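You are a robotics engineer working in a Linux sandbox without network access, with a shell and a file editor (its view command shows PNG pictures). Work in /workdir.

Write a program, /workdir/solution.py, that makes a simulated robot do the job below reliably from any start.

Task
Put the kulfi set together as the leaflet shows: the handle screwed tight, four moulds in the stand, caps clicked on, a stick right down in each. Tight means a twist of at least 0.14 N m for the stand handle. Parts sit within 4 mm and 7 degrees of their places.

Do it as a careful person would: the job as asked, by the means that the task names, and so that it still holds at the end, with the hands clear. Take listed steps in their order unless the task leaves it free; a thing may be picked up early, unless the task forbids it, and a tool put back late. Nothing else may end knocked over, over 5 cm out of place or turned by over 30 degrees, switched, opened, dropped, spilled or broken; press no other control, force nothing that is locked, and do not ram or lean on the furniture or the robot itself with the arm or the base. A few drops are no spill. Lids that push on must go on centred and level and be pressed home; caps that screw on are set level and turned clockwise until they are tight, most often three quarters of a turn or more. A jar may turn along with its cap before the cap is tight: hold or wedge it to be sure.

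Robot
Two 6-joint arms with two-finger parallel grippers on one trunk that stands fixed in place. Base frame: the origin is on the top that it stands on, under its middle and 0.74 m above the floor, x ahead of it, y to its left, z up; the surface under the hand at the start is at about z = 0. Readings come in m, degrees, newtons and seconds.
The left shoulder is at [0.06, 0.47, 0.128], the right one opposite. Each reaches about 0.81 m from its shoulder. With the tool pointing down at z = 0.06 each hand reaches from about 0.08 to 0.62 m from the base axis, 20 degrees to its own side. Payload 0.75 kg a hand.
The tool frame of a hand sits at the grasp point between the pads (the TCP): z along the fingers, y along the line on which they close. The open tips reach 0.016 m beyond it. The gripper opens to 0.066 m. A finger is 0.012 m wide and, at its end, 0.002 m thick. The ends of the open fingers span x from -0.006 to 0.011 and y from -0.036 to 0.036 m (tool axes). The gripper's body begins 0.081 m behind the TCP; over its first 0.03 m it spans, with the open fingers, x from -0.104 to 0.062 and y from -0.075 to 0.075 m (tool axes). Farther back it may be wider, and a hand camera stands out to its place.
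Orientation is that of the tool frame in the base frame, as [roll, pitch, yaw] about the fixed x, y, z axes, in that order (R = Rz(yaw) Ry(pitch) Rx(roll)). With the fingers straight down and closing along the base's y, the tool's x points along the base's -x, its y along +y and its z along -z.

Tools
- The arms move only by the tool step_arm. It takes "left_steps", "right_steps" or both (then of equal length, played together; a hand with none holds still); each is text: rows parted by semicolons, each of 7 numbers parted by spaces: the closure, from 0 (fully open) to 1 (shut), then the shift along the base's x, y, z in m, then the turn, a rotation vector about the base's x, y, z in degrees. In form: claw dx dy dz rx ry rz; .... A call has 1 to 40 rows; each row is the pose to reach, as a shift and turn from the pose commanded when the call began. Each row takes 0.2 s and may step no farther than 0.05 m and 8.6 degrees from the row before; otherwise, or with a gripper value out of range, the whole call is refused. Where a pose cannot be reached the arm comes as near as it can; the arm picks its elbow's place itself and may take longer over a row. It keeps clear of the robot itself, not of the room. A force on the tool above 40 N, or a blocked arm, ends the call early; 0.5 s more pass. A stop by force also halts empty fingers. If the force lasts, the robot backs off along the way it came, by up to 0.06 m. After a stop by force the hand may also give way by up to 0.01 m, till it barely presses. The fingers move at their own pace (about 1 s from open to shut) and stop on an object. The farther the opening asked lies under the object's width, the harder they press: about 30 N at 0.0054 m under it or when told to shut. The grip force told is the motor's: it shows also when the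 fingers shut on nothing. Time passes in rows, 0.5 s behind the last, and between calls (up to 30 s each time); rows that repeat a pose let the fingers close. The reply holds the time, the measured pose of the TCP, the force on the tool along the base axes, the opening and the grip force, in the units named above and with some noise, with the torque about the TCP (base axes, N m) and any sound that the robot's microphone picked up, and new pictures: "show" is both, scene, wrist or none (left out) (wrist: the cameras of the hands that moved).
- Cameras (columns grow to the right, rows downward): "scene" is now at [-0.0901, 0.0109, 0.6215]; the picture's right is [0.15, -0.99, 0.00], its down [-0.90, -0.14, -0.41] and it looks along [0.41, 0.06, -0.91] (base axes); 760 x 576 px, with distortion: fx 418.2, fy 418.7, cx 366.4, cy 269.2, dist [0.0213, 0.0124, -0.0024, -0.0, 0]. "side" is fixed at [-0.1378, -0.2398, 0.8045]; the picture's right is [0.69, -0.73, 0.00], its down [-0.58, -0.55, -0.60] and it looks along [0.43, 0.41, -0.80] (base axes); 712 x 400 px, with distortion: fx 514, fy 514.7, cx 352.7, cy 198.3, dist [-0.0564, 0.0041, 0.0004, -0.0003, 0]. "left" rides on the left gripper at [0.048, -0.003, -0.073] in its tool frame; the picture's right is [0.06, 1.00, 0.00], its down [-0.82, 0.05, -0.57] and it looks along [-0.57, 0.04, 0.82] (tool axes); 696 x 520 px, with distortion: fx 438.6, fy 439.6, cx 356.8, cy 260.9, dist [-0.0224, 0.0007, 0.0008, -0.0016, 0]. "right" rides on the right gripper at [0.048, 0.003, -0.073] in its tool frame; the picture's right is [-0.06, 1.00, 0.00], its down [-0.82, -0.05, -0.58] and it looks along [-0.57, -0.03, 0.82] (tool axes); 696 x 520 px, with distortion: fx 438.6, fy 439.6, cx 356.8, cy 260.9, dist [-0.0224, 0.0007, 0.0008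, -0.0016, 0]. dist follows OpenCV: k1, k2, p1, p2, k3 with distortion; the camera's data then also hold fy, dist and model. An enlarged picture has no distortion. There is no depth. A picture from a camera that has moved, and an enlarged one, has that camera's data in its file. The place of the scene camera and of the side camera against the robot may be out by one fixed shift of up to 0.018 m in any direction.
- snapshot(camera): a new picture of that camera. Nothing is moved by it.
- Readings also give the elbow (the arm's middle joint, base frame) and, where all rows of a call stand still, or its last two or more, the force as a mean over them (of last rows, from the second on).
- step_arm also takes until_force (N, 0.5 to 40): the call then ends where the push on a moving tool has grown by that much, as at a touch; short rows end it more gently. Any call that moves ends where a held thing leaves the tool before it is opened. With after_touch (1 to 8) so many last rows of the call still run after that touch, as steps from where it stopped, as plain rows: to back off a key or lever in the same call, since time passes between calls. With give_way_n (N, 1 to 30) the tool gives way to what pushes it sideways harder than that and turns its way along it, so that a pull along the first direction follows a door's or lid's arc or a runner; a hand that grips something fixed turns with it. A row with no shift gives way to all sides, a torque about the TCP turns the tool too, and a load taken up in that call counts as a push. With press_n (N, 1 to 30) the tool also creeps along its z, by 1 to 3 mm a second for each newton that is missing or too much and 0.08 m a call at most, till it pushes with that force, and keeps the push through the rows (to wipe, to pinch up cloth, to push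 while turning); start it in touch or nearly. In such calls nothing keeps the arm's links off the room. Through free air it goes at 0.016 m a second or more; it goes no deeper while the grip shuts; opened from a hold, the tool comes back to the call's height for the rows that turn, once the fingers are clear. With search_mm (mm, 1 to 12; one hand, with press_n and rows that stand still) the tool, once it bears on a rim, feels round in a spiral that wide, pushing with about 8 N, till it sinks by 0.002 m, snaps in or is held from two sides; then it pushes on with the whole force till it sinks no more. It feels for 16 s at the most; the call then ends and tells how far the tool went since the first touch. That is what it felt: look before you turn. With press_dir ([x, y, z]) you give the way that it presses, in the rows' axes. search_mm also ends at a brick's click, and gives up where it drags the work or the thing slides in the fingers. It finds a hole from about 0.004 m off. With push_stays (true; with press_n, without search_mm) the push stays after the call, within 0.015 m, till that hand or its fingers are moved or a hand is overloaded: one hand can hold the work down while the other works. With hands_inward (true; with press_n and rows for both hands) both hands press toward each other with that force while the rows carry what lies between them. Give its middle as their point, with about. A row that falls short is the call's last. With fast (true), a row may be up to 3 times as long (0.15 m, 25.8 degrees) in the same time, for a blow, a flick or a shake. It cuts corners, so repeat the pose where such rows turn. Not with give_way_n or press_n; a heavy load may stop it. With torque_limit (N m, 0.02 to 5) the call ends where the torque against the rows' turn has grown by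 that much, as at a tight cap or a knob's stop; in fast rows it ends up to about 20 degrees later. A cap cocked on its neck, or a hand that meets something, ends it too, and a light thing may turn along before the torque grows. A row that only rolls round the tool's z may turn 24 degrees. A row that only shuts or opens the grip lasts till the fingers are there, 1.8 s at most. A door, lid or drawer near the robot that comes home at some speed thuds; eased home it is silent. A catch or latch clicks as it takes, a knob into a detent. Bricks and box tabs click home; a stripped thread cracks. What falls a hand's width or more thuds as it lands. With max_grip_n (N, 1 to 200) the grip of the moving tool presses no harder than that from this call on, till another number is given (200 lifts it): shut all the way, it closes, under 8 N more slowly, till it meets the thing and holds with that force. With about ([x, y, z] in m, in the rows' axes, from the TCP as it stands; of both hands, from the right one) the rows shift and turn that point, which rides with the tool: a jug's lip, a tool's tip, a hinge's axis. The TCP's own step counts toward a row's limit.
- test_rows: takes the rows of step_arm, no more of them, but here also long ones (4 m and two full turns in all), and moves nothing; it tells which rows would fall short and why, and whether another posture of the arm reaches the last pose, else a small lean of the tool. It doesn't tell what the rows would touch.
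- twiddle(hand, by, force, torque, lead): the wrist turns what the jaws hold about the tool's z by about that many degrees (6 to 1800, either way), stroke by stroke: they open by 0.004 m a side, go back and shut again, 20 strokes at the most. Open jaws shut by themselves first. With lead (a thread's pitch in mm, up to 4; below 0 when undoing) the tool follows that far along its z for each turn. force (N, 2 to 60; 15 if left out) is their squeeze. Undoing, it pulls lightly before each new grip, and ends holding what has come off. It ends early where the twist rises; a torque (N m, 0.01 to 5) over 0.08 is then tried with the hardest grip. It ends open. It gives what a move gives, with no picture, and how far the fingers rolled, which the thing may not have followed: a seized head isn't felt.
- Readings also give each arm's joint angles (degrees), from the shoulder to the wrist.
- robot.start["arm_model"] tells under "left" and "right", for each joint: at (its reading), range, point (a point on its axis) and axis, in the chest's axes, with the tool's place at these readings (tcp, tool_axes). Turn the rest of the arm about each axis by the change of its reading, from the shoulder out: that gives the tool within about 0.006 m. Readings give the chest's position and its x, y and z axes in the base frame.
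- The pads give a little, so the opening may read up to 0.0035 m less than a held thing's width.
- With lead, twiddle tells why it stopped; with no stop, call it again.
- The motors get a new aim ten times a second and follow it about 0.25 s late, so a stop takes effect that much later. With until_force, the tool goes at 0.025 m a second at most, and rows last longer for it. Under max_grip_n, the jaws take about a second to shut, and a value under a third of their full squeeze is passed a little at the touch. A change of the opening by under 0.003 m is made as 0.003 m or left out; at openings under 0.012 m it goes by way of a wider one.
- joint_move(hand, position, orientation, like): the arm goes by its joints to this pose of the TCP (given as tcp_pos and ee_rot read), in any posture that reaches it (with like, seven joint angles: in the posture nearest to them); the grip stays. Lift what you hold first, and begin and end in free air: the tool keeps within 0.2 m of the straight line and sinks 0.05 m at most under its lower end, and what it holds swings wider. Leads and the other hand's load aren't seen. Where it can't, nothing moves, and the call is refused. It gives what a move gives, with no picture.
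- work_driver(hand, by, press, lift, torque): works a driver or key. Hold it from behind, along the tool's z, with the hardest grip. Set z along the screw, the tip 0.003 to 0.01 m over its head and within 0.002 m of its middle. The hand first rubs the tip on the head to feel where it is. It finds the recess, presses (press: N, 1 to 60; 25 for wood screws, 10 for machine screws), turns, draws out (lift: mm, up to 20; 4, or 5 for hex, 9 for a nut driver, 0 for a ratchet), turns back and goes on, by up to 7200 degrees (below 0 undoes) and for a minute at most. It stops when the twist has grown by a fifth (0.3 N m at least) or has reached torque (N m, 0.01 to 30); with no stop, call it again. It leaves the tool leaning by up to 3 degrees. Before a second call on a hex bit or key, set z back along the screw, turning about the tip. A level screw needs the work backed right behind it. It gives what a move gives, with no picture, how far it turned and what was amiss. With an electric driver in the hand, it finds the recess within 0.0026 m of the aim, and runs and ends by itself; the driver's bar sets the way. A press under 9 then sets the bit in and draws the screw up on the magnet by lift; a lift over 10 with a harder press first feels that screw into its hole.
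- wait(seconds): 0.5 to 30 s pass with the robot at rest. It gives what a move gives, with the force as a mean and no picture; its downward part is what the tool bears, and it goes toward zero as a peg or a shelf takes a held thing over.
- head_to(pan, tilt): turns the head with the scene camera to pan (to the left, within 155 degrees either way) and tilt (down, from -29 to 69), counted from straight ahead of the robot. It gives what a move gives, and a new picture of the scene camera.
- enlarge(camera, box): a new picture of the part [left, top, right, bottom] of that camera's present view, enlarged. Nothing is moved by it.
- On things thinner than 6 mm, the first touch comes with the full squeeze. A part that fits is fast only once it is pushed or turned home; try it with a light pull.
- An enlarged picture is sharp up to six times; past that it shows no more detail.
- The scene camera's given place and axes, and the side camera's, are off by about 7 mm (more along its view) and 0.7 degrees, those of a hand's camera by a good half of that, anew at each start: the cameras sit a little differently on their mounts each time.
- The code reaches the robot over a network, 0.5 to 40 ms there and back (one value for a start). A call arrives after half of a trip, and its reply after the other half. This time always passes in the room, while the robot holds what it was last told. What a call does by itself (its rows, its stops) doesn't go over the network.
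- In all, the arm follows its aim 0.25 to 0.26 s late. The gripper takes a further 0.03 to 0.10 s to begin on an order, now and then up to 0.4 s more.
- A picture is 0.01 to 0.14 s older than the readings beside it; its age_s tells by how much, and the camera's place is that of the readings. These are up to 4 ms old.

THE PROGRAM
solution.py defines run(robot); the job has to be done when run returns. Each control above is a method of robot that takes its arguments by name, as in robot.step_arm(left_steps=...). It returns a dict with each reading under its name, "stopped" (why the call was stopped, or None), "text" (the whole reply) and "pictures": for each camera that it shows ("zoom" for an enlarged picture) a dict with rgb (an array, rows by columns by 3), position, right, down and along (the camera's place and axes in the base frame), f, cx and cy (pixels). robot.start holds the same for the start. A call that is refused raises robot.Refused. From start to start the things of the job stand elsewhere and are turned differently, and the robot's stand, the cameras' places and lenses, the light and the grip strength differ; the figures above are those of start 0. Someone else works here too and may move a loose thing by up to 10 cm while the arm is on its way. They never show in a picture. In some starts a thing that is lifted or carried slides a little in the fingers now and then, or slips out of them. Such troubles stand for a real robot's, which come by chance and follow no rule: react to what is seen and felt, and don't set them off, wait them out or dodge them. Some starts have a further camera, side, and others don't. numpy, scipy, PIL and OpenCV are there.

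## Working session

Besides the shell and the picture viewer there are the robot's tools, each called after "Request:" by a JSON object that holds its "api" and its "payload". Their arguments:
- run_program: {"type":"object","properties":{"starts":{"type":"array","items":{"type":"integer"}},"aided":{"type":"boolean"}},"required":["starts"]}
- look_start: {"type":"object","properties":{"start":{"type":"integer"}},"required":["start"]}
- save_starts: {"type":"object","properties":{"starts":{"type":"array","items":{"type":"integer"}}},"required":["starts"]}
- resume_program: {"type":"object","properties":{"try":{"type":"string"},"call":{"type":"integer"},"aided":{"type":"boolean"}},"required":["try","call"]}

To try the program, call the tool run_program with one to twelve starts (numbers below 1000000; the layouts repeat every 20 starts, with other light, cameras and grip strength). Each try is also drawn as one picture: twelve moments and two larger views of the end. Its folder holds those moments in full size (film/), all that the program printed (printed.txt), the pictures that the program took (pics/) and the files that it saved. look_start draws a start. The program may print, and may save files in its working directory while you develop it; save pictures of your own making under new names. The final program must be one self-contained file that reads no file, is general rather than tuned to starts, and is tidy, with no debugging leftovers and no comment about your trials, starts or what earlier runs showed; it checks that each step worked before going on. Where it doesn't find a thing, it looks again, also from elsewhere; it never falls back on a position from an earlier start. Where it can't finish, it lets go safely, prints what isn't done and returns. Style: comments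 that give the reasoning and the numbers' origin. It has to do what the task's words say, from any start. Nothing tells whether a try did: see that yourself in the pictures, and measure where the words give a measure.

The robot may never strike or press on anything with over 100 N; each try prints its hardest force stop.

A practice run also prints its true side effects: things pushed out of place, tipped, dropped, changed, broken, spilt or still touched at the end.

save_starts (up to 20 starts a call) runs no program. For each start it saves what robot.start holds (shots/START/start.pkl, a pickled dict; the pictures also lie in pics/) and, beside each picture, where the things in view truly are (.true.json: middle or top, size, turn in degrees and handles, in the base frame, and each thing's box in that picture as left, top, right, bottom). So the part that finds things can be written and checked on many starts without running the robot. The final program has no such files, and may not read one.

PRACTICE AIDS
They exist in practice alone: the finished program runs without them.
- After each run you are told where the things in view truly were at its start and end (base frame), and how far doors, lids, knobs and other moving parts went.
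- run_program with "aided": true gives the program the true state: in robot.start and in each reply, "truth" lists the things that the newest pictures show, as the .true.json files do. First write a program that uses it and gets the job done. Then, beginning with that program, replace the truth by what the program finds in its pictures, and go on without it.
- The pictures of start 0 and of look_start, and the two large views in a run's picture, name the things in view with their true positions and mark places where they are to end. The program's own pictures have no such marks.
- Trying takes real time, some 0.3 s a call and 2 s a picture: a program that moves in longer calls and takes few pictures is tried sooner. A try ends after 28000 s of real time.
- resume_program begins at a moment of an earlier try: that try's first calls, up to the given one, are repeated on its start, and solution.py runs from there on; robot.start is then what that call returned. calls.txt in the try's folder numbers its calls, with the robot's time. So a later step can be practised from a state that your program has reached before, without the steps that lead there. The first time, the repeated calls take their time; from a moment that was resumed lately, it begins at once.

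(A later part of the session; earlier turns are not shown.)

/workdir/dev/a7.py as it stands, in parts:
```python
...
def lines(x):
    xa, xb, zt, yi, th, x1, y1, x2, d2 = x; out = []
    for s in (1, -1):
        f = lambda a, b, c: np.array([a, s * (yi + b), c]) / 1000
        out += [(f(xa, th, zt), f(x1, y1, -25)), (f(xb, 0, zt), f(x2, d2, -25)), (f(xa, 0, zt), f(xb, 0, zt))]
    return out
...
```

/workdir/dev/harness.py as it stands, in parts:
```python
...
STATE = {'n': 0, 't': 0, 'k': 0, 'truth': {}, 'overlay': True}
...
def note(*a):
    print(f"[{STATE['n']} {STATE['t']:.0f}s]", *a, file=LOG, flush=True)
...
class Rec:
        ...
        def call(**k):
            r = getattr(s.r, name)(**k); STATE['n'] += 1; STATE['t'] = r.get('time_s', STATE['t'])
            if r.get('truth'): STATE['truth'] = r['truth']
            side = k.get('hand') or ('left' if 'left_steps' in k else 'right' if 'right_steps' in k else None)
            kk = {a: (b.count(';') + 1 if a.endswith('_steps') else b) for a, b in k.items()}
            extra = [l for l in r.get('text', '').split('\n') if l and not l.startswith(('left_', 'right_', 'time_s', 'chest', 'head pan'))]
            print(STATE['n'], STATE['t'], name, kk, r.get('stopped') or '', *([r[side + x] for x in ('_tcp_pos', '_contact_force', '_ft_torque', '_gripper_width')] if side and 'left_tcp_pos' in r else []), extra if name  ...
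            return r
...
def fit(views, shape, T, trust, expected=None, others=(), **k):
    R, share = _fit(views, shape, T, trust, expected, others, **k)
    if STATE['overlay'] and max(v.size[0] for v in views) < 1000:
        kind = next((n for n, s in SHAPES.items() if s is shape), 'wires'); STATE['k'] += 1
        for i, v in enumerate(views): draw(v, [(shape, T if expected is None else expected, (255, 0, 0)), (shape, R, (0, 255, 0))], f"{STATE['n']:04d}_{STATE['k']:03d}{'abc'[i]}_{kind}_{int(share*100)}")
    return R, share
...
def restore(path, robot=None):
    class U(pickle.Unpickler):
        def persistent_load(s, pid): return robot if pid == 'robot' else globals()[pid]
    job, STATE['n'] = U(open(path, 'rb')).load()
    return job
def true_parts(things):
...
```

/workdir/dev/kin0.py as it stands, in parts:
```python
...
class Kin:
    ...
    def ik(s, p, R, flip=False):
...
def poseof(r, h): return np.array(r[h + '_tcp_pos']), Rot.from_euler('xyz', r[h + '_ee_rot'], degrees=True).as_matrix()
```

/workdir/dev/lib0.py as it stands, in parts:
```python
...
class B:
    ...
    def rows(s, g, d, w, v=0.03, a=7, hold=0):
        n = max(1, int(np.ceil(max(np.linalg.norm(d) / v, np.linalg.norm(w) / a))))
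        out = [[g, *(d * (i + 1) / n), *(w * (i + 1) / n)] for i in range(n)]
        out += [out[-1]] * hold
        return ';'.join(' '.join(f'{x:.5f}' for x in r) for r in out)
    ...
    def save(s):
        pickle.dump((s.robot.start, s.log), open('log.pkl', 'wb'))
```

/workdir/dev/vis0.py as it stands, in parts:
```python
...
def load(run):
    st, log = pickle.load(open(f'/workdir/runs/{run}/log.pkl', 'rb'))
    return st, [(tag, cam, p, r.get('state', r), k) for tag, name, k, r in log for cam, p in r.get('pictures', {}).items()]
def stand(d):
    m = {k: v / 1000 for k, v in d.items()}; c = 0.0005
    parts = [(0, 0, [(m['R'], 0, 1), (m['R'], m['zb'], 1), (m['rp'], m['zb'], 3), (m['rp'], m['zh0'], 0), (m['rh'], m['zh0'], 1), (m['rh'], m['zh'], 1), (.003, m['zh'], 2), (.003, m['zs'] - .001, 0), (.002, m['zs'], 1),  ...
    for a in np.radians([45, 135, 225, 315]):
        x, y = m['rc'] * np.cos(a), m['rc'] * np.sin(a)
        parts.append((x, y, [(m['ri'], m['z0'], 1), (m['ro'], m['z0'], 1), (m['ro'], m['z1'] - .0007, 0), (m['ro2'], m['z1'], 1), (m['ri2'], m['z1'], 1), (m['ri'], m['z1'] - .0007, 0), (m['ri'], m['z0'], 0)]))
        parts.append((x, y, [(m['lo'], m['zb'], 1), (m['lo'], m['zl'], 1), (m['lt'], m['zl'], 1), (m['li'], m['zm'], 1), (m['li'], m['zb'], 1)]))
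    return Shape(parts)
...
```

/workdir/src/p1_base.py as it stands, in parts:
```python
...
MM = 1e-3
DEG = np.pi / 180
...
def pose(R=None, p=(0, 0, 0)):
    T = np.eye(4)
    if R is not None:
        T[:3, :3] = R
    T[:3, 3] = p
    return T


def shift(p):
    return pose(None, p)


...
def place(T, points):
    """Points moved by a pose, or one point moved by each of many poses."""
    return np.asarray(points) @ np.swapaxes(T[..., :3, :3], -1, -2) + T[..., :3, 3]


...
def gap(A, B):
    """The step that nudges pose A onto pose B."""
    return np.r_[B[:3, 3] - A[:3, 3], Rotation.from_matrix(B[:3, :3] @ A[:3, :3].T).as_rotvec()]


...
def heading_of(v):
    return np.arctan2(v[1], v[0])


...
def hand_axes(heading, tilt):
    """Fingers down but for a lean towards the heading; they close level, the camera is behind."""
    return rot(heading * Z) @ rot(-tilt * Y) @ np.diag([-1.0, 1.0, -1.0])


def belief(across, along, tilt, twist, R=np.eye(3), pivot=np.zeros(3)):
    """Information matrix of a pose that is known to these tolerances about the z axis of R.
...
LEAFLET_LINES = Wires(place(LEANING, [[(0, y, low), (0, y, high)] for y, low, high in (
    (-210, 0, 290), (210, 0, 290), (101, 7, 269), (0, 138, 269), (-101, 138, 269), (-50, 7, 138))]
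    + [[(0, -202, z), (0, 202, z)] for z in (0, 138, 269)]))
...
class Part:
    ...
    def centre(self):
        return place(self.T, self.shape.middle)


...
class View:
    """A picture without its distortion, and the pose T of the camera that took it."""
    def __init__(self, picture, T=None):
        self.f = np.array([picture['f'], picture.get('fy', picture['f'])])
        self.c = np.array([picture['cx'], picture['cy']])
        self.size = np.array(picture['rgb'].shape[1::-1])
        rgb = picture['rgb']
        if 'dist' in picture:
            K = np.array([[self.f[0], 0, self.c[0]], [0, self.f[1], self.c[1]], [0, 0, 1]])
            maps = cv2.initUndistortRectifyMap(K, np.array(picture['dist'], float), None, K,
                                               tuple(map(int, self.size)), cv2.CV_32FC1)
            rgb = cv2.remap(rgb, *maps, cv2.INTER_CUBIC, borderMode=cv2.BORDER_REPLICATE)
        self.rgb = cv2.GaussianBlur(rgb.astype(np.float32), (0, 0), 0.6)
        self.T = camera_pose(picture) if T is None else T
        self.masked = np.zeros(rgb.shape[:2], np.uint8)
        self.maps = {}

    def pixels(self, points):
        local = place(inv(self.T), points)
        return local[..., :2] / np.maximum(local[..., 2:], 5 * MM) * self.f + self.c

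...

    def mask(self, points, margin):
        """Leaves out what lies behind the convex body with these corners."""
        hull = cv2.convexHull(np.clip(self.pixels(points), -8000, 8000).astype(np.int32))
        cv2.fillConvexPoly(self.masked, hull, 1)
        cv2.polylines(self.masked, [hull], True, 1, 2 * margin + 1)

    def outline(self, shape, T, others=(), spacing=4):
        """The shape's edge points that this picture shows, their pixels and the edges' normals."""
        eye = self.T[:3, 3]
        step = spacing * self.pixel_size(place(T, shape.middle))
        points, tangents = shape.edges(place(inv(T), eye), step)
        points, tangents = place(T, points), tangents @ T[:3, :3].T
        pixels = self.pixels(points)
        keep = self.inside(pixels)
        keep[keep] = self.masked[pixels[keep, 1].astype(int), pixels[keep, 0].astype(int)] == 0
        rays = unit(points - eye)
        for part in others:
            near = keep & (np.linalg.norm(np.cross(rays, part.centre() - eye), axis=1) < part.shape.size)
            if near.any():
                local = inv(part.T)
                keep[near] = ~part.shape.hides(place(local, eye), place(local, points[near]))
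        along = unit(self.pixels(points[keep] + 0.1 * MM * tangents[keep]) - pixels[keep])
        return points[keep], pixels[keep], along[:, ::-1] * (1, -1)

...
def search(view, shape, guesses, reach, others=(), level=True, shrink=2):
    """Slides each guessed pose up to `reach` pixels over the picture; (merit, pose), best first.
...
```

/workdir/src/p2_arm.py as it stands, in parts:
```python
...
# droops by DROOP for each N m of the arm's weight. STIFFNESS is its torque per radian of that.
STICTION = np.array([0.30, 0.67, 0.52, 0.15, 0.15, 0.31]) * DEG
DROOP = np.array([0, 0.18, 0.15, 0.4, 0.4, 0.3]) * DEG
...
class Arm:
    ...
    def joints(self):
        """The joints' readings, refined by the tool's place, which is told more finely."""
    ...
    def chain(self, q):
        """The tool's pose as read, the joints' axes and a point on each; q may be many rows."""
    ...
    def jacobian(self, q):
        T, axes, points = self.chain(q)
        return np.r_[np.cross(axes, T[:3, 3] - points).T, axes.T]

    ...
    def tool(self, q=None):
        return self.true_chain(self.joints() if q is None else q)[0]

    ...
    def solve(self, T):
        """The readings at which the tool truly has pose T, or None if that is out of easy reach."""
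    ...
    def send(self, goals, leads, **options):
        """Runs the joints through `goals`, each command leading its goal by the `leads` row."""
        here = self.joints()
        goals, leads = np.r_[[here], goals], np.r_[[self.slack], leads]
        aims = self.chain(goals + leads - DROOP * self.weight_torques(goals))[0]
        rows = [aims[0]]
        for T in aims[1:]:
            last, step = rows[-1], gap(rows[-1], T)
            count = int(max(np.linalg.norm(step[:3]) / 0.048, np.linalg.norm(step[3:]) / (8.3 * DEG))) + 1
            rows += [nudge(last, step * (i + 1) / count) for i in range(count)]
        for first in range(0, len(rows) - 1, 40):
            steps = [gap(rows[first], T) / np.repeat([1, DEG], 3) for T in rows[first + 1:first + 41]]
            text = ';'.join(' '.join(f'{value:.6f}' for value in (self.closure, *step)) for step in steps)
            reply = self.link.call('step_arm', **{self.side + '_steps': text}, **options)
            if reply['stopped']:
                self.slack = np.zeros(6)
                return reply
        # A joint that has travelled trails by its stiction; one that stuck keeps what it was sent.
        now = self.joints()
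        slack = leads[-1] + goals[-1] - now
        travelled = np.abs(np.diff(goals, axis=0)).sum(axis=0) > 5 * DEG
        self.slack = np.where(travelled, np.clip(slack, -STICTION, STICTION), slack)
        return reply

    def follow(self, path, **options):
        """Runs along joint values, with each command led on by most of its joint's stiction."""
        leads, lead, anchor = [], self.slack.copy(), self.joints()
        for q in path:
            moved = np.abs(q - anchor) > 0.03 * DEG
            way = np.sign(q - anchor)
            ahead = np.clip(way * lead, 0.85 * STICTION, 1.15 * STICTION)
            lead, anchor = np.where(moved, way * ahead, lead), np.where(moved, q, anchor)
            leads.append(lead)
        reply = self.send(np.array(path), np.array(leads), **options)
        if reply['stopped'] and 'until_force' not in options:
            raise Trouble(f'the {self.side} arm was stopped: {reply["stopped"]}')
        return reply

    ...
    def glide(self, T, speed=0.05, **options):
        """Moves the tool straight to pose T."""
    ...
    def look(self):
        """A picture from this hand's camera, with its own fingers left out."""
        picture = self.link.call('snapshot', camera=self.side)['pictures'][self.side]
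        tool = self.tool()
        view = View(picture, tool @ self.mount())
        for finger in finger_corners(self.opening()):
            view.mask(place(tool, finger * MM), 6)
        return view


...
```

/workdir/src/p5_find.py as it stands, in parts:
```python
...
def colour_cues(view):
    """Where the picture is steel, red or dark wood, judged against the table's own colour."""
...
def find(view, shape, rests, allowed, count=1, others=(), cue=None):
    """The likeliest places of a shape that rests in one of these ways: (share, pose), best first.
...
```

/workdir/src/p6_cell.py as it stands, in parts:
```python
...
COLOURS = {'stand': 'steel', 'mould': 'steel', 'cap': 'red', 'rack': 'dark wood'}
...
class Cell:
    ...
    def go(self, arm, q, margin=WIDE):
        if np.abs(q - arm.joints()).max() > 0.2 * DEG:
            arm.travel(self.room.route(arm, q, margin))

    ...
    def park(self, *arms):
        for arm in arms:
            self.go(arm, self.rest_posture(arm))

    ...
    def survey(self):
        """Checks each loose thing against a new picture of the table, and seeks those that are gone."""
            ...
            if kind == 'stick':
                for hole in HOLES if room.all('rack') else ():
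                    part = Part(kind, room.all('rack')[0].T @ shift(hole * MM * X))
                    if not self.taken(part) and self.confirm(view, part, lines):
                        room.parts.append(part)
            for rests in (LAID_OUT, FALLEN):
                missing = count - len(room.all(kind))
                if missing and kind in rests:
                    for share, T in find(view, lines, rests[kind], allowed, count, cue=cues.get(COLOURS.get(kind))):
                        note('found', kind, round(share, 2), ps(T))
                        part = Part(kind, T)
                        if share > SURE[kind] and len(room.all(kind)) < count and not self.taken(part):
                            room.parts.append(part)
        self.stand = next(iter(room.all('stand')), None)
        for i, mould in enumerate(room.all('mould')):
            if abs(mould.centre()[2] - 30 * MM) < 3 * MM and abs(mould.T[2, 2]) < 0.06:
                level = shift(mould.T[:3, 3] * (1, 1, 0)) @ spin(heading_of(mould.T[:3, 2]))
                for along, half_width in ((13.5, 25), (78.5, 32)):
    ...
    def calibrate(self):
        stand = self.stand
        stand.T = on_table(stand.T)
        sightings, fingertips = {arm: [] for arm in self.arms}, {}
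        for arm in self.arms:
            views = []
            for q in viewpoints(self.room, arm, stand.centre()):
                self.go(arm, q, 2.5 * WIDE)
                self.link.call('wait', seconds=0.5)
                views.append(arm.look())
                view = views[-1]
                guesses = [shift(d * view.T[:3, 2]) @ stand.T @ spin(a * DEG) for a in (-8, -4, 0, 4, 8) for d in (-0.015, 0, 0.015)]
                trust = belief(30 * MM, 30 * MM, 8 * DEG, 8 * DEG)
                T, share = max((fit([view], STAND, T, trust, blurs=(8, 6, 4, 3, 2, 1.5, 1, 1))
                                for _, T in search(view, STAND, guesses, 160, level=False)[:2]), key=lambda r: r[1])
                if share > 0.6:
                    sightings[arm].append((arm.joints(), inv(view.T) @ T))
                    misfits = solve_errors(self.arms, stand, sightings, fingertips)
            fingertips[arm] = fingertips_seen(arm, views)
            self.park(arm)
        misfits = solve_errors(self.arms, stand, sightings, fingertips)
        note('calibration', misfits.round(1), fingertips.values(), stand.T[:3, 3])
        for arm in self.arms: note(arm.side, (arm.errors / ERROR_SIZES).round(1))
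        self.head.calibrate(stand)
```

```bash
cd /workdir; for d in runs/007*; do grep -v -e 'found' -e confirm $d/log.txt | cut -c1-330; done
```

```text
[9 11s] leaflet 0.826252929007253 (486.4,26.9,2.3) z(-0.0,-0.1,1.00)
[10 11s] vs truth stand[18, -1, -6] mould[15, -3, -2] stick[20, -3, -8] mould[16, -2, -3] stick[20, -2, -7] mould[15, -2, -1] stick[17, 0, -6] mould[15, -2, -1] stick[18, -1, -5] cap[17, -1, -2] cap[17, -1, -2] cap[16, -1, -1] cap[15, 0, 0] handle[15, 1, -1] {'stand': 1, 'rack': 1, 'handle': 1, 'mould': 4, 'cap': 4, 'stick': 4}
[54 131s] calibration [0.9 0.8 1.  0.6 0.7 1.  1.6 1.1 0.8 1.1 1.9 2.1 0.7 0.8] dict_values([array([-0.0028, -0.0136,  0.0917]), array([-0.0022, -0.0094,  0.102 ])]) [0.3103 0.1155 0.    ]
[54 131s] left [-0.8 -0.2  0.4  0.4  0.5  0.5 -0.   0.  -0.6 -0.1  0.4 -0.2  0.2 -0.1 -0.8 -0.3 -0.2 -0.1 -0.5  0.6  0.1 -1.1 -0.1 -0.1]
[54 131s] right [ 2.1 -0.   0.2 -1.  -0.4 -0.6 -0.  -0.2 -0.5  0.4 -0.7 -0.1 -0.2  0.1 -0.6 -0.   0.5  0.3  1.7  0.4 -1.4 -1.3 -0.8 -0.1]
[55 131s] cpu 14.248803855000002 head [-17.4   2.3   6.8]mm [-0.2  0.2  0.2]deg
[61 131s] leaflet 0.8269387003455608 (466.4,29.1,6.6) z(0.2,0.1,1.00)
[62 131s] vs truth stand[-2, 1, -1] mould[-3, 1, -2] stick[7, -5, -10] mould[-3, 1, -2] stick[12, -5, -8] mould[-3, 2, -1] stick[12, -5, -6] mould[-3, 2, -1] stick[13, -5, -5] cap[-1, 0, -2] cap[0, 0, -1] cap[-1, 1, -1] cap[-1, 2, 0] handle[0, 1, -1] {'stand': 1, 'rack': 1, 'handle': 1, 'mould': 4, 'cap': 4, 'stick': 4}
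[62 131s] checkpoint cal
[62 131s] real 181.80075359344482
[63 140s] after go [-1.5 -2.7 -4.5]mm [ 1.1  0.1 -0.6]deg
[69 146s] settled 6 [ 1.9  0.3 -0.9]mm [-0.  -0.   0.3]deg
[70 146s] stand seen [-0.4  0.1  0.6]mm [ 0.2 -0.   0. ]deg 0.7523085264388496
[71 148s] after glide [ 0.7 -1.4 -6.5]mm [0.9 0.1 0. ]deg
[77 153s] settled 6 [ 0.3  0.8 -3.1]mm [0.5 0.2 0.1]deg
[78 155s] after go [-0.  -0.1 -2.7]mm [0.3 0.5 0.2]deg
[84 161s] settled 6 [ 0.8 -0.2 -0.6]mm [ 0.2 -0.3 -0.5]deg
[85 161s] stand seen [-0.6 -0.7  0.3]mm [-0.1 -0.1 -0.1]deg 0.775028126713319
[86 162s] after glide [-0.5 -0.8 -5.3]mm [ 0.7  0.3 -0.5]deg
[92 168s] settled 6 [-0.6  0.4 -2.9]mm [0.2 0.7 0.3]deg
[94 182s] after go [-0.1  1.9  0.3]mm [-0.5  0.2  0.1]deg
[100 188s] settled 6 [ 1.7  1.7 -1.3]mm [ 0.1 -0.2 -0.1]deg
[101 188s] stand seen [-0.7  0.5  0.6]mm [ 0. -0.  0.]deg 0.745102163405297
[102 189s] after glide [1.  2.  1.2]mm [ 0.6 -0.2  0.1]deg
[108 194s] settled 6 [1.  1.2 0.8]mm [ 0.3 -0.5  0.1]deg
[109 196s] after go [-0.8  2.2 -2. ]mm [ 0.1 -0.4  0.4]deg
[115 202s] settled 6 [-0.   0.3 -0.1]mm [-0.1 -0.1 -0.2]deg
[116 202s] stand seen [-0.7 -0.2  0.2]mm [-0.2  0.1  0.1]deg 0.7216232384693111
[9 11s] leaflet 0.8058448253568194 (533.0,-17.7,8.7) z(0.2,-0.5,1.00)
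[10 11s] vs truth stand[9, -17, -1] mould[-8, -94, -1] stick[13, -20, -5] mould[9, -16, -1] stick[13, -19, -4] mould[-8, -95, 0] stick[14, -19, -3] mould[9, -16, 0] stick[11, -18, -1] cap[8, -17, 1] cap[8, -17, 1] cap[8, -17, 1] cap[9, -17, 1] handle[10, -18, -1] {'stand': 1, 'rack': 1, 'handle': 1, 'mould': 4, 'cap': 4, 'stick'
[54 131s] calibration [0.6 0.6 3.2 1.4 1.9 1.6 0.9 0.7 0.5 2.4 2.  1.5 2.4 1.7] dict_values([array([-0.0023, -0.0058,  0.0917]), array([-0.0061, -0.0099,  0.0952])]) [0.3677 0.0982 0.    ]
[54 131s] left [ 1.6  0.1  0.7 -1.3 -0.6  0.1 -0.  -0.1 -0.8 -0.2 -0.4 -0.2 -0.2 -3.  -0.4  0.2  0.2  0.5  1.1  0.4  1.1 -0.2  0.5 -0. ]
[54 131s] right [-0.3  0.4  0.6 -0.8  0.2 -0.6  0.  -0.1 -0.2 -0.8 -0.3 -0.2  0.1  3.   0.6  0.  -0.3 -0.2  0.9  1.3  0.1  0.4 -2.7 -0.1]
[55 131s] cpu 14.561393031000001 head [-4.  14.5  0. ]mm [ 0.3  0.1 -0.3]deg
[61 131s] leaflet 0.7985293309466734 (527.6,-2.7,7.0) z(0.2,-0.5,1.00)
[62 131s] vs truth stand[4, -1, -1] mould[-12, -78, -1] stick[7, -5, -7] mould[5, 0, -1] stick[6, -3, -5] mould[-12, -80, -1] stick[9, -5, -4] mould[5, -1, -1] stick[5, -3, -2] cap[2, -1, 1] cap[2, -1, 0] cap[2, -2, 1] cap[1, -2, 1] handle[2, -3, -1] {'stand': 1, 'rack': 1, 'handle': 1, 'mould': 4, 'cap': 4, 'stick': 4}
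[62 131s] checkpoint cal
[62 131s] real 181.39791440963745
[63 139s] after go [ 2.4 -0.4 -0.5]mm [ 0.2  0.1 -0.1]deg
[67 143s] settled 4 [-0.2  0.  -0.2]mm [ 0.1  0.  -0. ]deg
[68 143s] stand seen [ 0.4 -0.3  1. ]mm [-0.1  0.   0.1]deg 0.7285936234914845
[69 144s] after glide [ 1.5  0.  -2.9]mm [ 0.4 -0.1 -0.3]deg
[75 150s] settled 6 [-0.2 -0.6  0.2]mm [-0.3 -0.  -0.2]deg
[76 153s] after go [-1.3 -1.7 -3.1]mm [ 0.5  0.3 -0.4]deg
[82 158s] settled 6 [ 1.3 -0.2  1.2]mm [-0.3 -0.3 -0.1]deg
[83 158s] stand seen [ 0.7 -0.3  0.7]mm [-0.1 -0.1  0.1]deg 0.7596581695283966
[84 160s] after glide [ 0.4 -1.7 -4.5]mm [ 0.1  0.4 -0.1]deg
[90 166s] settled 6 [ 0.3 -0.9 -0.2]mm [-0.2 -0.   0. ]deg
[92 180s] after go [-0.2  1.   4.3]mm [ 0.   0.1 -0.3]deg
[98 186s] settled 6 [1.9 1.3 2.4]mm [ 0.5 -0.5  0.1]deg
[99 186s] stand seen [-0.1 -1.7 -0.3]mm [-0.1  0.1 -0.1]deg 0.7440486470002625
[100 187s] after glide [2.1 1.5 4.8]mm [ 0.7 -0.7 -0.1]deg
[106 193s] settled 6 [-0.   1.3  1.6]mm [ 0.4 -0.   0.1]deg
[107 194s] after go [2.2 3.4 1.9]mm [ 0.5 -0.4  0.1]deg
[113 200s] settled 6 [ 0.6  0.2 -0.8]mm [ 0.1 -0.2  0.1]deg
[114 200s] stand seen [ 0.2 -0.3  0.7]mm [ 0.2  0.1 -0. ]deg 0.7324150982698432
```

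```bash
cd /workdir/dev; cat > b3.py <<'E'
from kin0 import *; import pickle
np.set_printoptions(suppress=True, linewidth=200, precision=2)
for run in ('005_start8', '005_start33', '005_start48'):
  st, log = pickle.load(open(f'/workdir/runs/{run}/log.pkl', 'rb'))
  for h in ('left', 'right'):
    K = Kin(h); rows = []; prev = None
    for tag, name, k, r in log:
        if 'cmd' not in r: continue
        q = np.degrees(K.ik(*poseof(r, h))); c = np.degrees(K.ik(*r['cmd'][h]))
        if prev is not None and ((tag == 'small' and h + '_steps' in k) or tag == 'wait'): rows.append((tag, q - prev, c - q))
        prev = q
    D = np.array([r[1] for r in rows if r[0] == 'small']); E = np.array([r[2] for r in rows if r[0] == 'small']); W = np.array([r[1] for r in rows if r[0] == 'wait'])
    f = lambda m, j, g: g(E[m[:, j], j]) if m[:, j].sum() > 1 else np.nan
    up, dn = D > .1, D < -.1
    print(run[4:], h, 'half', np.array([(f(up, j, np.mean) - f(dn, j, np.mean)) / 2 for j in range(6)]), 'mid', np.array([(f(up, j, np.mean) + f(dn, j, np.mean)) / 2 for j in range(6)]), 'sd', np.array([(f(up, j, np.std) + f(dn, j, np.std)) / 2 for j in range(6)]), 'creep', np.abs(W).max(0))
    if run == '005_start8' and h == 'left':
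        for j in (1, 2): print(np.c_[D[:, j], E[:, j]][np.argsort(D[:, j])].T)
E
python3 b3.py; grep -e 'found mould' ../runs/007_start9/log.txt | head -12
```

```text
start8 left half [0.31 0.56 0.51 0.05 0.08 0.18] mid [ 0.73  0.32  0.12 -1.74 -1.2   1.66] sd [0.08 0.1  0.16 0.07 0.11 0.18] creep [0.06 0.05 0.13 0.04 0.1  0.13]
[[-1.7  -1.09 -1.   -0.66 -0.63 -0.42 -0.3  -0.15 -0.12 -0.07 -0.06 -0.06 -0.05 -0.05 -0.04 -0.04 -0.03 -0.03 -0.02 -0.02 -0.02 -0.01 -0.01 -0.01 -0.01 -0.01 -0.01 -0.   -0.    0.01  0.01  0.01
   0.02  0.02  0.02  0.03  0.04  0.04  0.05  0.05  0.07  0.07  0.07  0.08  0.16  0.27  1.11  1.13  1.18  1.28]
 [-0.36 -0.12 -0.19 -0.18 -0.16 -0.36 -0.3  -0.37 -0.14 -0.23  0.61  0.48  0.06  0.42  0.43 -0.04 -0.02  0.43  0.74  0.51  0.71  0.24  0.99  0.29  0.39  0.39  0.15  0.34  0.32  0.47  0.19  0.01
   0.22  0.64  0.03  0.16  0.43  0.35 -0.06  0.79  0.9   0.11  0.83  0.44  0.86  0.92  0.87  0.95  0.67  0.97]]
[[-2.19 -2.11 -0.99 -0.85 -0.84 -0.68 -0.39 -0.38 -0.34 -0.26 -0.14 -0.08 -0.07 -0.07 -0.06 -0.06 -0.04 -0.04 -0.03 -0.03 -0.03 -0.03 -0.02 -0.01 -0.01 -0.01 -0.01  0.01  0.01  0.04  0.04  0.05
   0.05  0.05  0.06  0.07  0.1   0.15  0.18  0.26  0.3   0.3   0.4   0.56  0.73  0.82  0.88  1.3   2.01  2.21]
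 [ 0.07 -0.59 -0.44 -0.51 -0.27 -0.3  -0.61 -0.45 -0.37 -0.52 -0.32 -0.03  0.27  0.3   0.16  0.3   0.21 -0.02  0.09  0.47  0.27  0.08  0.38  0.27 -0.09 -0.08 -0.46 -0.   -0.13  0.77 -0.08  0.4
  -0.6  -0.02 -0.29  0.14  0.49  0.83  0.45  0.52  0.86  0.52  0.39  0.64  0.54  0.84  0.57  0.57  0.65  0.76]]
start8 right half [0.27 0.63 0.36 0.06 0.1  0.23] mid [ 0.42  0.01 -0.82 -1.13  0.1   0.9 ] sd [0.07 0.16 0.17 0.03 0.12 0.09] creep [0.09 0.09 0.18 0.01 0.12 0.04]
start33 left half [0.29 0.52 0.49 0.09 0.09 0.25] mid [ 0.5   0.34  0.01 -1.36 -0.77  1.36] sd [0.14 0.23 0.16 0.06 0.14 0.22] creep [0.05 0.07 0.16 0.03 0.11 0.12]
start33 right half [0.32 0.51 0.52 0.07 0.13 0.3 ] mid [ 0.33 -0.14 -0.61 -0.92 -0.05  0.73] sd [0.07 0.23 0.21 0.13 0.14 0.08] creep [0.05 0.05 0.14 0.02 0.1  0.09]
start48 left half [0.31 0.58 0.51 0.08 0.08 0.23] mid [ 0.6   0.21  0.22 -1.59 -1.12  1.42] sd [0.06 0.14 0.15 0.09 0.12 0.21] creep [0.08 0.06 0.15 0.14 0.11 0.15]
start48 right half [0.26 0.6  0.4  0.06 0.13 0.24] mid [ 0.4   0.02 -0.99 -1.13  0.09  0.99] sd [0.08 0.15 0.18 0.05 0.1  0.09] creep [0.02 0.09 0.13 0.02 0.14 0.1 ]
[9 11s] found mould 0.78 (246.9,288.7,29.2) z(56.1,-11.8,-0.00)
[9 11s] found mould 0.76 (372.2,262.2,29.4) z(56.0,-12.3,0.01)
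[9 11s] found mould 0.58 (343.3,41.6,29.7) z(57.0,5.9,0.00)
[9 11s] found mould 0.57 (515.8,68.7,29.4) z(57.3,0.6,0.00)
[9 11s] found mould 0.55 (517.1,-53.7,28.9) z(57.2,2.3,0.02)
[9 11s] found mould 0.55 (536.6,170.1,29.5) z(56.2,11.0,0.01)
[9 11s] found mould 0.55 (260.9,362.8,30.0) z(55.0,-16.0,-0.02)
[9 11s] found mould 0.55 (341.5,113.9,29.9) z(56.9,6.8,-0.01)
[9 11s] found mould 0.49 (519.4,-75.8,30.0) z(56.0,-12.1,0.00)
[9 11s] found mould 0.46 (373.0,290.6,30.1) z(56.6,-8.8,0.01)
[9 11s] found mould 0.39 (569.7,-228.2,29.5) z(57.2,3.4,0.01)
[9 11s] found mould 0.69 (314.1,43.6,4.3) z(-1.3,-0.2,1.00)
```

```bash
cd /workdir/dev; cat > b1.py <<'E'
from harness import *
STATE['overlay'] = False
def loadpano(path):
    f, c, T = pickle.load(open(f'/workdir/runs/{path}.pkl', 'rb'))[:3]
    return View({'rgb': cv2.imread(f'/workdir/runs/{path}.png')[..., ::-1], 'f': f[0], 'cx': c[0], 'cy': c[1]}, T)
E
python3 - <<'E'
from b1 import *
v = loadpano('007_start9/pano61'); P = true_parts(json.load(open('/workdir/shots/9/pics/000_scene.true.json'))['things'])
C = colour_cues(v); im = np.clip(v.rgb[..., ::-1], 0, 255).astype(np.uint8)
for p in P:
    if p.kind == 'mould':
        g = search(v, MOULD, [p.T], 15)[0]; print(g[0], fit([v], MOULD, g[1], belief(.01, .003, .03, .1))[1])
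cv2.imwrite('/workdir/m.png', cv2.resize(np.hstack([im[300:850, 350:1150], np.dstack([C['steel']] * 3).astype(np.uint8)[300:850, 350:1150] * 255]), None, fx=1, fy=1))
E
```

```text
0.17072216 0.743232608411077
0.22451675 0.7574582514932567
0.1634975 0.7543112767404802
0.18500996 0.7369746785528963
```

View /workdir/m.png

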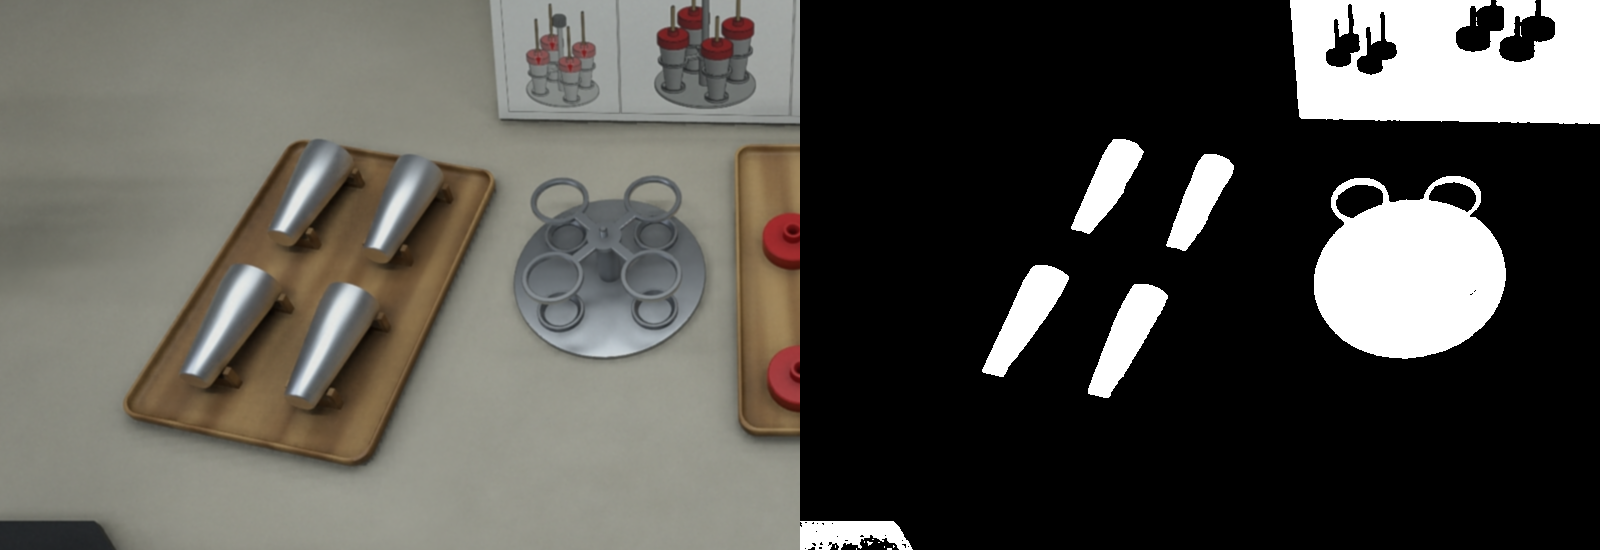

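```bash
cd /workdir; python3 - <<'E'
s=open('/workdir/src/p1_base.py').read()
s=s.replace('''    def mask(self, points, margin):
        """Leaves out what lies behind the convex body with these corners."""
        hull = cv2.convexHull(np.clip(self.pixels(points), -8000, 8000).astype(np.int32))
        cv2.fillConvexPoly(self.masked, hull, 1)
        cv2.polylines(self.masked, [hull], True, 1, 2 * margin + 1)
''','''    def silhouette(self, points, margin=0):
        """The pixels that the convex body with these corners covers."""
        hull = cv2.convexHull(np.clip(self.pixels(points), -8000, 8000).astype(np.int32))
        covered = cv2.fillConvexPoly(np.zeros(self.masked.shape, np.uint8), hull, 1)
        return cv2.polylines(covered, [hull], True, 1, 2 * margin + 1) > 0
''')
s=s.replace("self.masked = np.zeros(rgb.shape[:2], np.uint8)","self.masked = np.zeros(rgb.shape[:2], bool)     # pixels hidden by the robot itself")
s=s.replace("keep[keep] = self.masked[pixels[keep, 1].astype(int), pixels[keep, 0].astype(int)] == 0","keep[keep] = ~self.masked[pixels[keep, 1].astype(int), pixels[keep, 0].astype(int)]")
open('/workdir/src/p1_base.py','w').write(s)
s=open('/workdir/src/p2_arm.py').read()
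s=s.replace("view.mask(place(tool, finger * MM), 6)","view.masked |= view.silhouette(place(tool, finger * MM), 6)")
s=s.replace("STICTION = np.array([0.30, 0.67, 0.52, 0.15, 0.15, 0.31]) * DEG","STICTION = np.array([0.30, 0.57, 0.47, 0.08, 0.10, 0.24]) * DEG")
a=s.index("        # A joint that has travelled trails"); b=s.index("        if reply['stopped'] and 'until_force'")
s=s[:a]+'''        self.slack = leads[-1] + goals[-1] - self.joints()
        return reply

    def follow(self, path, **options):
        """Runs through free air along joint values, each command led on by its joint's stiction."""
        start = anchor = self.joints()
        leads, lead = [], self.slack.clip(-2 * STICTION, 2 * STICTION)
        for q in path:
            moved, way = np.abs(q - anchor) > 0.03 * DEG, np.sign(q - anchor)
            lead = np.where(moved, way * np.maximum(way * lead, 0.9 * STICTION), lead)
            anchor = np.where(moved, q, anchor)
            leads.append(lead)
        reply = self.send(np.array(path), np.array(leads), **options)
        if not reply['stopped']:
            # A joint that did move now trails by just its stiction, whatever was reckoned before.
            way = np.sign(lead)
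            went = way * self.joints() - (way * np.r_[[start], path]).min(axis=0) > 0.1 * DEG
            self.slack = np.where(went, way * STICTION, self.slack)
'''+s[b:]
open('/workdir/src/p2_arm.py','w').write(s)
s=open('/workdir/src/p6_cell.py').read()
s=s.replace('''                    for share, T in find(view, lines, rests[kind], allowed, count, cue=cues.get(COLOURS.get(kind))):
''','''                    cue = cues.get(COLOURS.get(kind))
                    if cue is not None:
                        for body in [place(leaflet, LEAFLET_LINES.lines.reshape(-1, 3))] + [place(p.T, p.shape.skin) for p in room.parts]:
                            cue = cue & ~view.silhouette(body, 6)
                    for share, T in find(view, lines, rests[kind], allowed, missing, cue=cue):
''')
s=s.replace('''        self.head.calibrate(stand)
''','''        self.head.calibrate(stand)
        self.room.parts = []
''')
open('/workdir/src/p6_cell.py','w').write(s)
E
cat > dev/t1.py <<'E'
from b1 import *
import harness
harness.LOG = sys.stdout
class R: start = pickle.load(open('/workdir/shots/0/start.pkl', 'rb'))
c = Cell(R()); v = loadpano(sys.argv[1])
class Hd:
    def panorama(s): return v
c.head = Hd(); t = time.time(); c.survey(); print(time.time() - t, [p.kind for p in c.room.parts])
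E
cd dev; python3 t1.py 007_start9/pano9 | cut -c1-110 | grep -v 'found.* 0\.[123]'; cd ..
cat > solution.py <<'E'
import sys; sys.path.insert(0, '/workdir/dev')
import harness as H
from harness import *
def run(robot):
    robot = Rec(robot); c = restore('/workdir/runs/007_start0/ck_cal.pkl', robot); rng = np.random.default_rng(0)
    for arm in c.arms:
        for k in range(5):
            T = pose(hand_axes(heading_of(c.stand.centre() - arm.shoulder) + 0.1 * k * arm.sign, (10 + 10 * k) * DEG), c.stand.centre() + [-0.03, 0.09 * np.sign(arm.shoulder[1]), 0.16 - 0.01 * k])
            if arm.solve(T) is None: continue
            c.go(arm, arm.solve(T))
            for m in range(2):
                out = [(gap(T, arm.tool())[:3] * 1e3).round(1)]
                for i in range(3): arm.follow([arm.solve(T)] * 2); out.append((gap(T, arm.tool())[:3] * 1e3).round(1))
                note(arm.side, 'go   ' if m == 0 else 'glide', *out)
                if m == 0: T = shift([0, 0, -0.02]) @ T; arm.glide(T)
        c.park(arm)
E
```

```text
[0 0s] leaflet 0.7897254074858578 (533.3,-15.5,8.7) z(0.3,0.7,1.00)
[0 0s] found stand 0.76 (373.1,83.2,-0.1) z(-0.1,0.3,1.00)
[0 0s] found stand 0.41 (373.8,10.6,1.6) z(0.3,0.5,1.00)
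[0 0s] found stand 0.41 (446.1,83.3,-0.3) z(-0.6,1.4,1.00)
[0 0s] found stand 0.4 (375.0,157.3,-2.3) z(-0.4,-1.2,1.00)
[0 0s] found rack 0.63 (343.8,-198.2,1.6) z(-1.6,-0.1,1.00)
[0 0s] found rack 0.57 (387.5,-197.2,3.6) z(-1.9,0.2,1.00)
[0 0s] found rack 0.52 (298.7,-196.7,1.8) z(1.8,-2.6,1.00)
[0 0s] found rack 0.49 (428.4,-197.9,2.8) z(1.7,-0.4,1.00)
[0 0s] found rack 0.43 (251.9,-195.8,3.2) z(0.5,-2.1,1.00)
[0 0s] found handle 0.73 (467.9,-197.9,3.9) z(-0.0,0.1,1.00)
[0 0s] found handle 0.47 (241.7,-25.5,3.8) z(0.0,0.4,1.00)
[0 0s] found handle 0.43 (527.1,-18.0,4.6) z(-1.0,0.5,1.00)
[0 0s] found handle 0.41 (327.4,138.8,4.8) z(-0.2,1.7,1.00)
[0 0s] found mould 0.76 (246.9,288.7,29.2) z(56.1,-11.8,-0.00)
[0 0s] found mould 0.74 (372.3,262.1,29.3) z(56.0,-12.2,0.01)
[0 0s] found mould 0.52 (386.0,335.5,30.3) z(54.7,-17.1,-0.01)
[0 0s] found mould 0.5 (261.4,363.0,29.3) z(55.0,-16.1,-0.02)
[0 0s] found mould 0.49 (236.1,396.0,30.5) z(54.1,-18.7,-0.00)
[0 0s] found mould 0.46 (372.8,294.2,30.1) z(56.1,-11.5,0.01)
[0 0s] found mould 0.45 (390.2,365.9,30.3) z(53.9,-19.5,-0.02)
[0 0s] found mould 0.44 (274.5,390.1,30.0) z(53.6,-20.2,0.00)
[0 0s] found mould 0.41 (225.4,355.8,29.7) z(56.8,-7.1,-0.00)
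[0 0s] found mould 0.51 (272.1,372.5,11.9) z(52.9,-20.8,0.12)
[0 0s] found mould 0.5 (480.5,328.4,13.9) z(-56.8,2.2,0.12)
[0 0s] found mould 0.46 (333.2,390.3,12.7) z(-56.9,-0.2,0.11)
[0 0s] found mould 0.44 (473.3,266.2,13.6) z(-2.6,56.9,0.11)
[0 0s] found mould 0.44 (284.9,400.3,13.0) z(51.5,-24.2,0.12)
[0 0s] found cap 0.79 (275.3,-61.9,5.0) z(-1.3,0.5,1.00)
[0 0s] found cap 0.78 (399.7,-62.1,4.4) z(-1.5,0.3,1.00)
[0 0s] found cap 0.76 (462.1,-117.3,4.4) z(-1.6,0.4,1.00)
[0 0s] found cap 0.76 (337.7,-117.1,4.6) z(-1.5,0.6,1.00)
[0 0s] found cap 0.43 (253.1,-40.2,4.4) z(-0.3,0.6,1.00)
[0 0s] found cap 0.42 (518.8,-126.0,3.6) z(0.3,-0.1,1.00)
[0 0s] confirm stick 0.69 [ 2.6 -1.5  0. ]mm [-0.7  0.4 -0.1]deg
[0 0s] confirm stick 0.69 [ 2.  -1.4  0.1]mm [ 0.6 -0.   0.1]deg
[0 0s] confirm stick 0.64 [ 4.9 -2.8 -0.4]mm [-0.5 -0.9 -0.1]deg
[0 0s] confirm stick 0.68 [ 1.6 -1.2 -0. ]mm [-0.5  0.1 -0.1]deg
14.09862995147705 ['stand', 'rack', 'handle', 'mould', 'mould', 'cap', 'cap', 'cap', 'cap', 'stick', 'stick', 
```

Request:
{"api": "resume_program", "payload": {"try": "007_start0", "call": 62, "aided": true}}

```text
start 0: the program ran to its end; ended at 239 s after 82 calls; force stops 0; side effects: none; picture: runs/008_start0/film.png
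truly, at the start (base frame, m): kulfi stand middle [0.313, 0.115, 0.032], turned -74.0 degrees; kulfi mould middle [0.246, 0.375, 0.03], turned -90.0 degrees; kulfi stick middle [0.215, -0.18, 0.072], turned -90.0 degrees; kulfi mould middle [0.246, 0.295, 0.03], turned -90.0 degrees; kulfi stick middle [0.259, -0.182, 0.072], turned -90.0 degrees; kulfi mould middle [0.374, 0.375, 0.03], turned -90.0 degrees; kulfi stick middle [0.303, -0.18, 0.072], turned -90.0 degrees; kulfi mould middle [0.374, 0.295, 0.03], turned -90.0 degrees; kulfi stick middle [0.35, -0.18, 0.072], turned -90.0 degrees; mould cap middle [0.217, -0.045, 0.015], turned -90.0 degrees; mould cap middle [0.279, -0.1, 0.015], turned -90.0 degrees; mould cap middle [0.341, -0.045, 0.015], turned -90.0 degrees; mould cap middle [0.403, -0.1, 0.015], turned -90.0 degrees; stand handle middle [0.408, -0.18, 0.065], turned -90.0 degrees; cap tray middle [0.31, -0.115, 0.018], turned -90.0 degrees; mould tray middle [0.31, 0.335, 0.013], turned -90.0 degrees
truly, at the end (base frame, m): kulfi stand middle [0.313, 0.115, 0.032], turned -74.0 degrees; kulfi mould middle [0.246, 0.375, 0.03], turned -90.0 degrees; kulfi stick middle [0.215, -0.18, 0.072], turned -90.0 degrees; kulfi mould middle [0.246, 0.295, 0.03], turned -90.0 degrees; kulfi stick middle [0.259, -0.182, 0.072], turned -90.0 degrees; kulfi mould middle [0.374, 0.375, 0.03], turned -90.0 degrees; kulfi stick middle [0.303, -0.18, 0.072], turned -90.0 degrees; kulfi mould middle [0.374, 0.295, 0.03], turned -90.0 degrees; kulfi stick middle [0.35, -0.18, 0.072], turned -90.0 degrees; mould cap middle [0.217, -0.045, 0.015], turned -90.0 degrees; mould cap middle [0.279, -0.1, 0.015], turned -90.0 degrees; mould cap middle [0.341, -0.045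, 0.015], turned -90.0 degrees; mould cap middle [0.403, -0.1, 0.015], turned -90.0 degrees; stand handle middle [0.408, -0.18, 0.065], turned -90.0 degrees; mould tray middle [0.31, 0.335, 0.013], turned -90.0 degrees; roti cloth middle [0.156, 0.831, 0.013], its own corners [[0.08, 0.836, 0.001], [0.156, 0.878, 0.001], [0.282, 0.882, 0.001], [0.169, 0.78, 0.001]], 30% lying open
```

```bash
cd /workdir; d=$(ls -d runs/* | tail -1); echo $d; cut -c1-200 $d/log.txt
```

```text
runs/008_start0
[66 143s] left go    [-2.2  1.1 -1.9] [ 0.2 -1.3  1.1] [ 0.2 -0.3  1.4] [ 0.1  0.1 -3.6]
[70 147s] left glide [ 1.4 -0.   2.1] [ 0.8 -0.1 -2.2] [-0.9  0.8 -0.6] [ 1.1 -0.4  1.2]
[74 151s] left go    [-0.5 -0.3  1.1] [ 0.   0.2 -1.5] [-1.3 -0.3 -1.1] [1.3 0.4 1.4]
[78 155s] left glide [-0.  -2.  -0.7] [0.6 0.4 0.5] [-0.9 -0.1 -1.8] [0.2 0.4 1.3]
[82 159s] left go    [1.  0.9 1. ] [ 0.2 -0.2  0.2] [-0.8 -0.2 -2.4] [-0.4 -1.3  3.1]
[86 163s] left glide [ 0.7  0.5 -1.9] [-0.9  1.1  1.2] [-0.5 -0.1 -2.2] [0.6 0.5 1.9]
[90 167s] left go    [ 1.  -0.2 -1. ] [-0.3  0.  -0.6] [-0.1  0.5 -0.6] [ 0.2 -0.6 -0.6]
[94 171s] left glide [-1.3 -2.4  2. ] [ 1.8  0.1 -0.8] [0.  0.4 2.7] [-0.6  0.4 -2. ]
[98 176s] left go    [ 0.2 -0.7  2.2] [ 0.3  0.5 -2. ] [ 0.5 -0.5  1.8] [-1.1 -0.2 -0.7]
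[102 180s] left glide [ 2.1  0.8 -0.3] [-0.9  0.3  2.3] [-0.8 -0.2 -1.9] [0.2 0.  1.7]
[107 196s] right go    [-3.1  1.7  1.3] [ 1.8 -0.5 -1.5] [ 1.1 -0.3 -1.1] [-0.2 -1.2  3.2]
[111 200s] right glide [-0.6  0.8 -2. ] [ 0.   0.2 -1.5] [ 0.8 -0.2  1.3] [-0.7 -0.2  0.1]
[115 204s] right go    [ 0.8  1.7 -0.9] [ 0.2  0.1 -0.9] [ 0.6 -1.1 -0.9] [0.6 1.1 1.1]
[119 208s] right glide [-0.  -0.3  1.1] [-0.2 -0.7  1.7] [-0.4  0.5  0.9] [-0.6 -0.  -3.1]
[123 212s] right go    [-1.   0.5 -0.2] [ 0.2  0.8 -0.4] [-0.1 -0.6  0.2] [ 0.9 -0.9  0. ]
[127 216s] right glide [-0.2  0.9  2.7] [-1.6 -0.3 -2.7] [ 0.9 -0.5 -1.6] [1.  0.1 0.4]
[131 220s] right go    [ 1.7  0.5 -0.4] [-0.9 -0.8  0.7] [-0.1 -0.9  1.7] [ 0.4  0.1 -0.1]
[135 224s] right glide [-0.6  0.8  0.3] [ 0.3  0.2 -0.9] [-1.1 -0.1 -0.6] [ 0.3 -0.1  0.4]
[139 228s] right go    [ 0.6 -0.9 -0.5] [ 0.7  0.1 -0. ] [-0.8 -0.  -0.3] [-1.   0.5  1.2]
[143 233s] right glide [ 0.8 -0.8  1.8] [-1.5  1.6 -1.1] [ 1.9  0.9 -0.5] [ 1.2 -0.4 -0.8]
```

```bash
cd /workdir; cat > solution.py <<'E'
import sys; sys.path.insert(0, '/workdir/dev')
import harness as H
from harness import *
def run(robot):
    robot = Rec(robot); c = restore('/workdir/runs/007_start0/ck_cal.pkl', robot); arm = c.left; out = []
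    T = pose(hand_axes(heading_of(c.stand.centre() - arm.shoulder), 30 * DEG), c.stand.centre() + [-0.03, 0.02, 0.12])
    c.go(arm, arm.solve(T)); cq = arm.joints() + arm.slack; q0 = arm.joints().copy()
    for size, pattern in ((0.1, [1] * 14 + [-1] * 22 + [1] * 8), (0.3, [1] * 6 + [-1] * 8 + [1] * 8 + [-1] * 6), (1.0, [1, -1, 1, -1, 0, 0, 0])):
        for s in pattern:
            new = cq + s * size * DEG * np.array([.6, 1, -1, .4, .4, .6]); g = gap(arm.chain(cq)[0], arm.chain(new)[0]) / np.repeat([1, DEG], 3); cq = new
            r = c.link.call('step_arm', left_steps=';'.join(['0 ' + ' '.join(f'{x:.6f}' for x in g)] * 2))
            q = arm.joints(); tq = arm.jacobian(q).T @ np.r_[r['left_contact_force'], r['left_ft_torque']]
            out.append(np.r_[np.degrees(cq - q0), np.degrees(q - q0), tq])
    np.save('stairs.npy', out)
E
```

```text
(no output)
```

Request:
{"api": "resume_program", "payload": {"try": "007_start0", "call": 62, "aided": true}}

```text
start 0: the program ran to its end; ended at 216 s after 80 calls; force stops 0; side effects: none; picture: runs/009_start0/film.png
truly, at the start (base frame, m): kulfi stand middle [0.313, 0.115, 0.032], turned -74.0 degrees; kulfi mould middle [0.246, 0.375, 0.03], turned -90.0 degrees; kulfi stick middle [0.215, -0.18, 0.072], turned -90.0 degrees; kulfi mould middle [0.246, 0.295, 0.03], turned -90.0 degrees; kulfi stick middle [0.259, -0.182, 0.072], turned -90.0 degrees; kulfi mould middle [0.374, 0.375, 0.03], turned -90.0 degrees; kulfi stick middle [0.303, -0.18, 0.072], turned -90.0 degrees; kulfi mould middle [0.374, 0.295, 0.03], turned -90.0 degrees; kulfi stick middle [0.35, -0.18, 0.072], turned -90.0 degrees; mould cap middle [0.217, -0.045, 0.015], turned -90.0 degrees; mould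 cap middle [0.279, -0.1, 0.015], turned -90.0 degrees; mould cap middle [0.341, -0.045, 0.015], turned -90.0 degrees; mould cap middle [0.403, -0.1, 0.015], turned -90.0 degrees; stand handle middle [0.408, -0.18, 0.065], turned -90.0 degrees; cap tray middle [0.31, -0.115, 0.018], turned -90.0 degrees; mould tray middle [0.31, 0.335, 0.013], turned -90.0 degrees
truly, at the end (base frame, m): kulfi stand middle [0.313, 0.115, 0.032], turned -74.0 degrees; kulfi mould middle [0.246, 0.375, 0.03], turned -90.0 degrees; kulfi stick middle [0.215, -0.18, 0.072], turned -90.0 degrees; kulfi mould middle [0.246, 0.295, 0.03], turned -90.0 degrees; kulfi stick middle [0.259, -0.182, 0.072], turned -90.0 degrees; kulfi mould middle [0.374, 0.375, 0.03], turned -90.0 degrees; kulfi stick middle [0.303, -0.18, 0.072], turned -90.0 degrees; kulfi mould middle [0.374, 0.295, 0.03], turned -90.0 degrees; kulfi stick middle [0.35, -0.18, 0.072], turned -90.0 degrees; mould cap middle [0.217, -0.045, 0.015], turned -90.0 degrees; mould cap middle [0.279, -0.1, 0.015], turned -90.0 degrees; mould cap middle [0.341, -0.045, 0.015], turned -90.0 degrees; mould cap middle [0.403, -0.1, 0.015], turned -90.0 degrees; stand handle middle [0.408, -0.18, 0.065], turned -90.0 degrees; mould tray middle [0.31, 0.335, 0.013], turned -90.0 degrees; kulfi leaflet middle [0.566, 0.026, 0.133], turned -91.0 degrees
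```

```bash
cd /workdir; d=$(ls -d runs/* | tail -1); python3 - $d <<'E'
import sys, numpy as np, cv2
A=np.load(sys.argv[1]+'/stairs.npy'); im=np.full((720,1500,3),255,np.uint8)
for j in range(6):
    x0,y0=(j%3)*500,(j//3)*360; lo,hi=A[:,j].min()-.1,A[:,j].max()+.1
    f=lambda v:np.c_[x0+10+np.arange(len(v))*6,y0+340-(v-lo)/(hi-lo)*320].astype(np.int32)
    cv2.polylines(im,[f(A[:,j])],False,(255,0,0)); cv2.polylines(im,[f(A[:,6+j])],False,(0,0,255))
    for p in f(A[:,6+j]): cv2.circle(im,tuple(map(int,p)),2,(0,0,255),-1)
    k=np.polyfit(np.radians(A[:,j]-A[:,6+j]),A[:,12+j],1)
    cv2.putText(im,f'j{j} range {hi-lo:.1f} deg k={k[0]:.0f}',(x0+10,y0+15),0,.5,(0,0,0))
cv2.imwrite('m.png',im)
E
```

```text
(no output)
```

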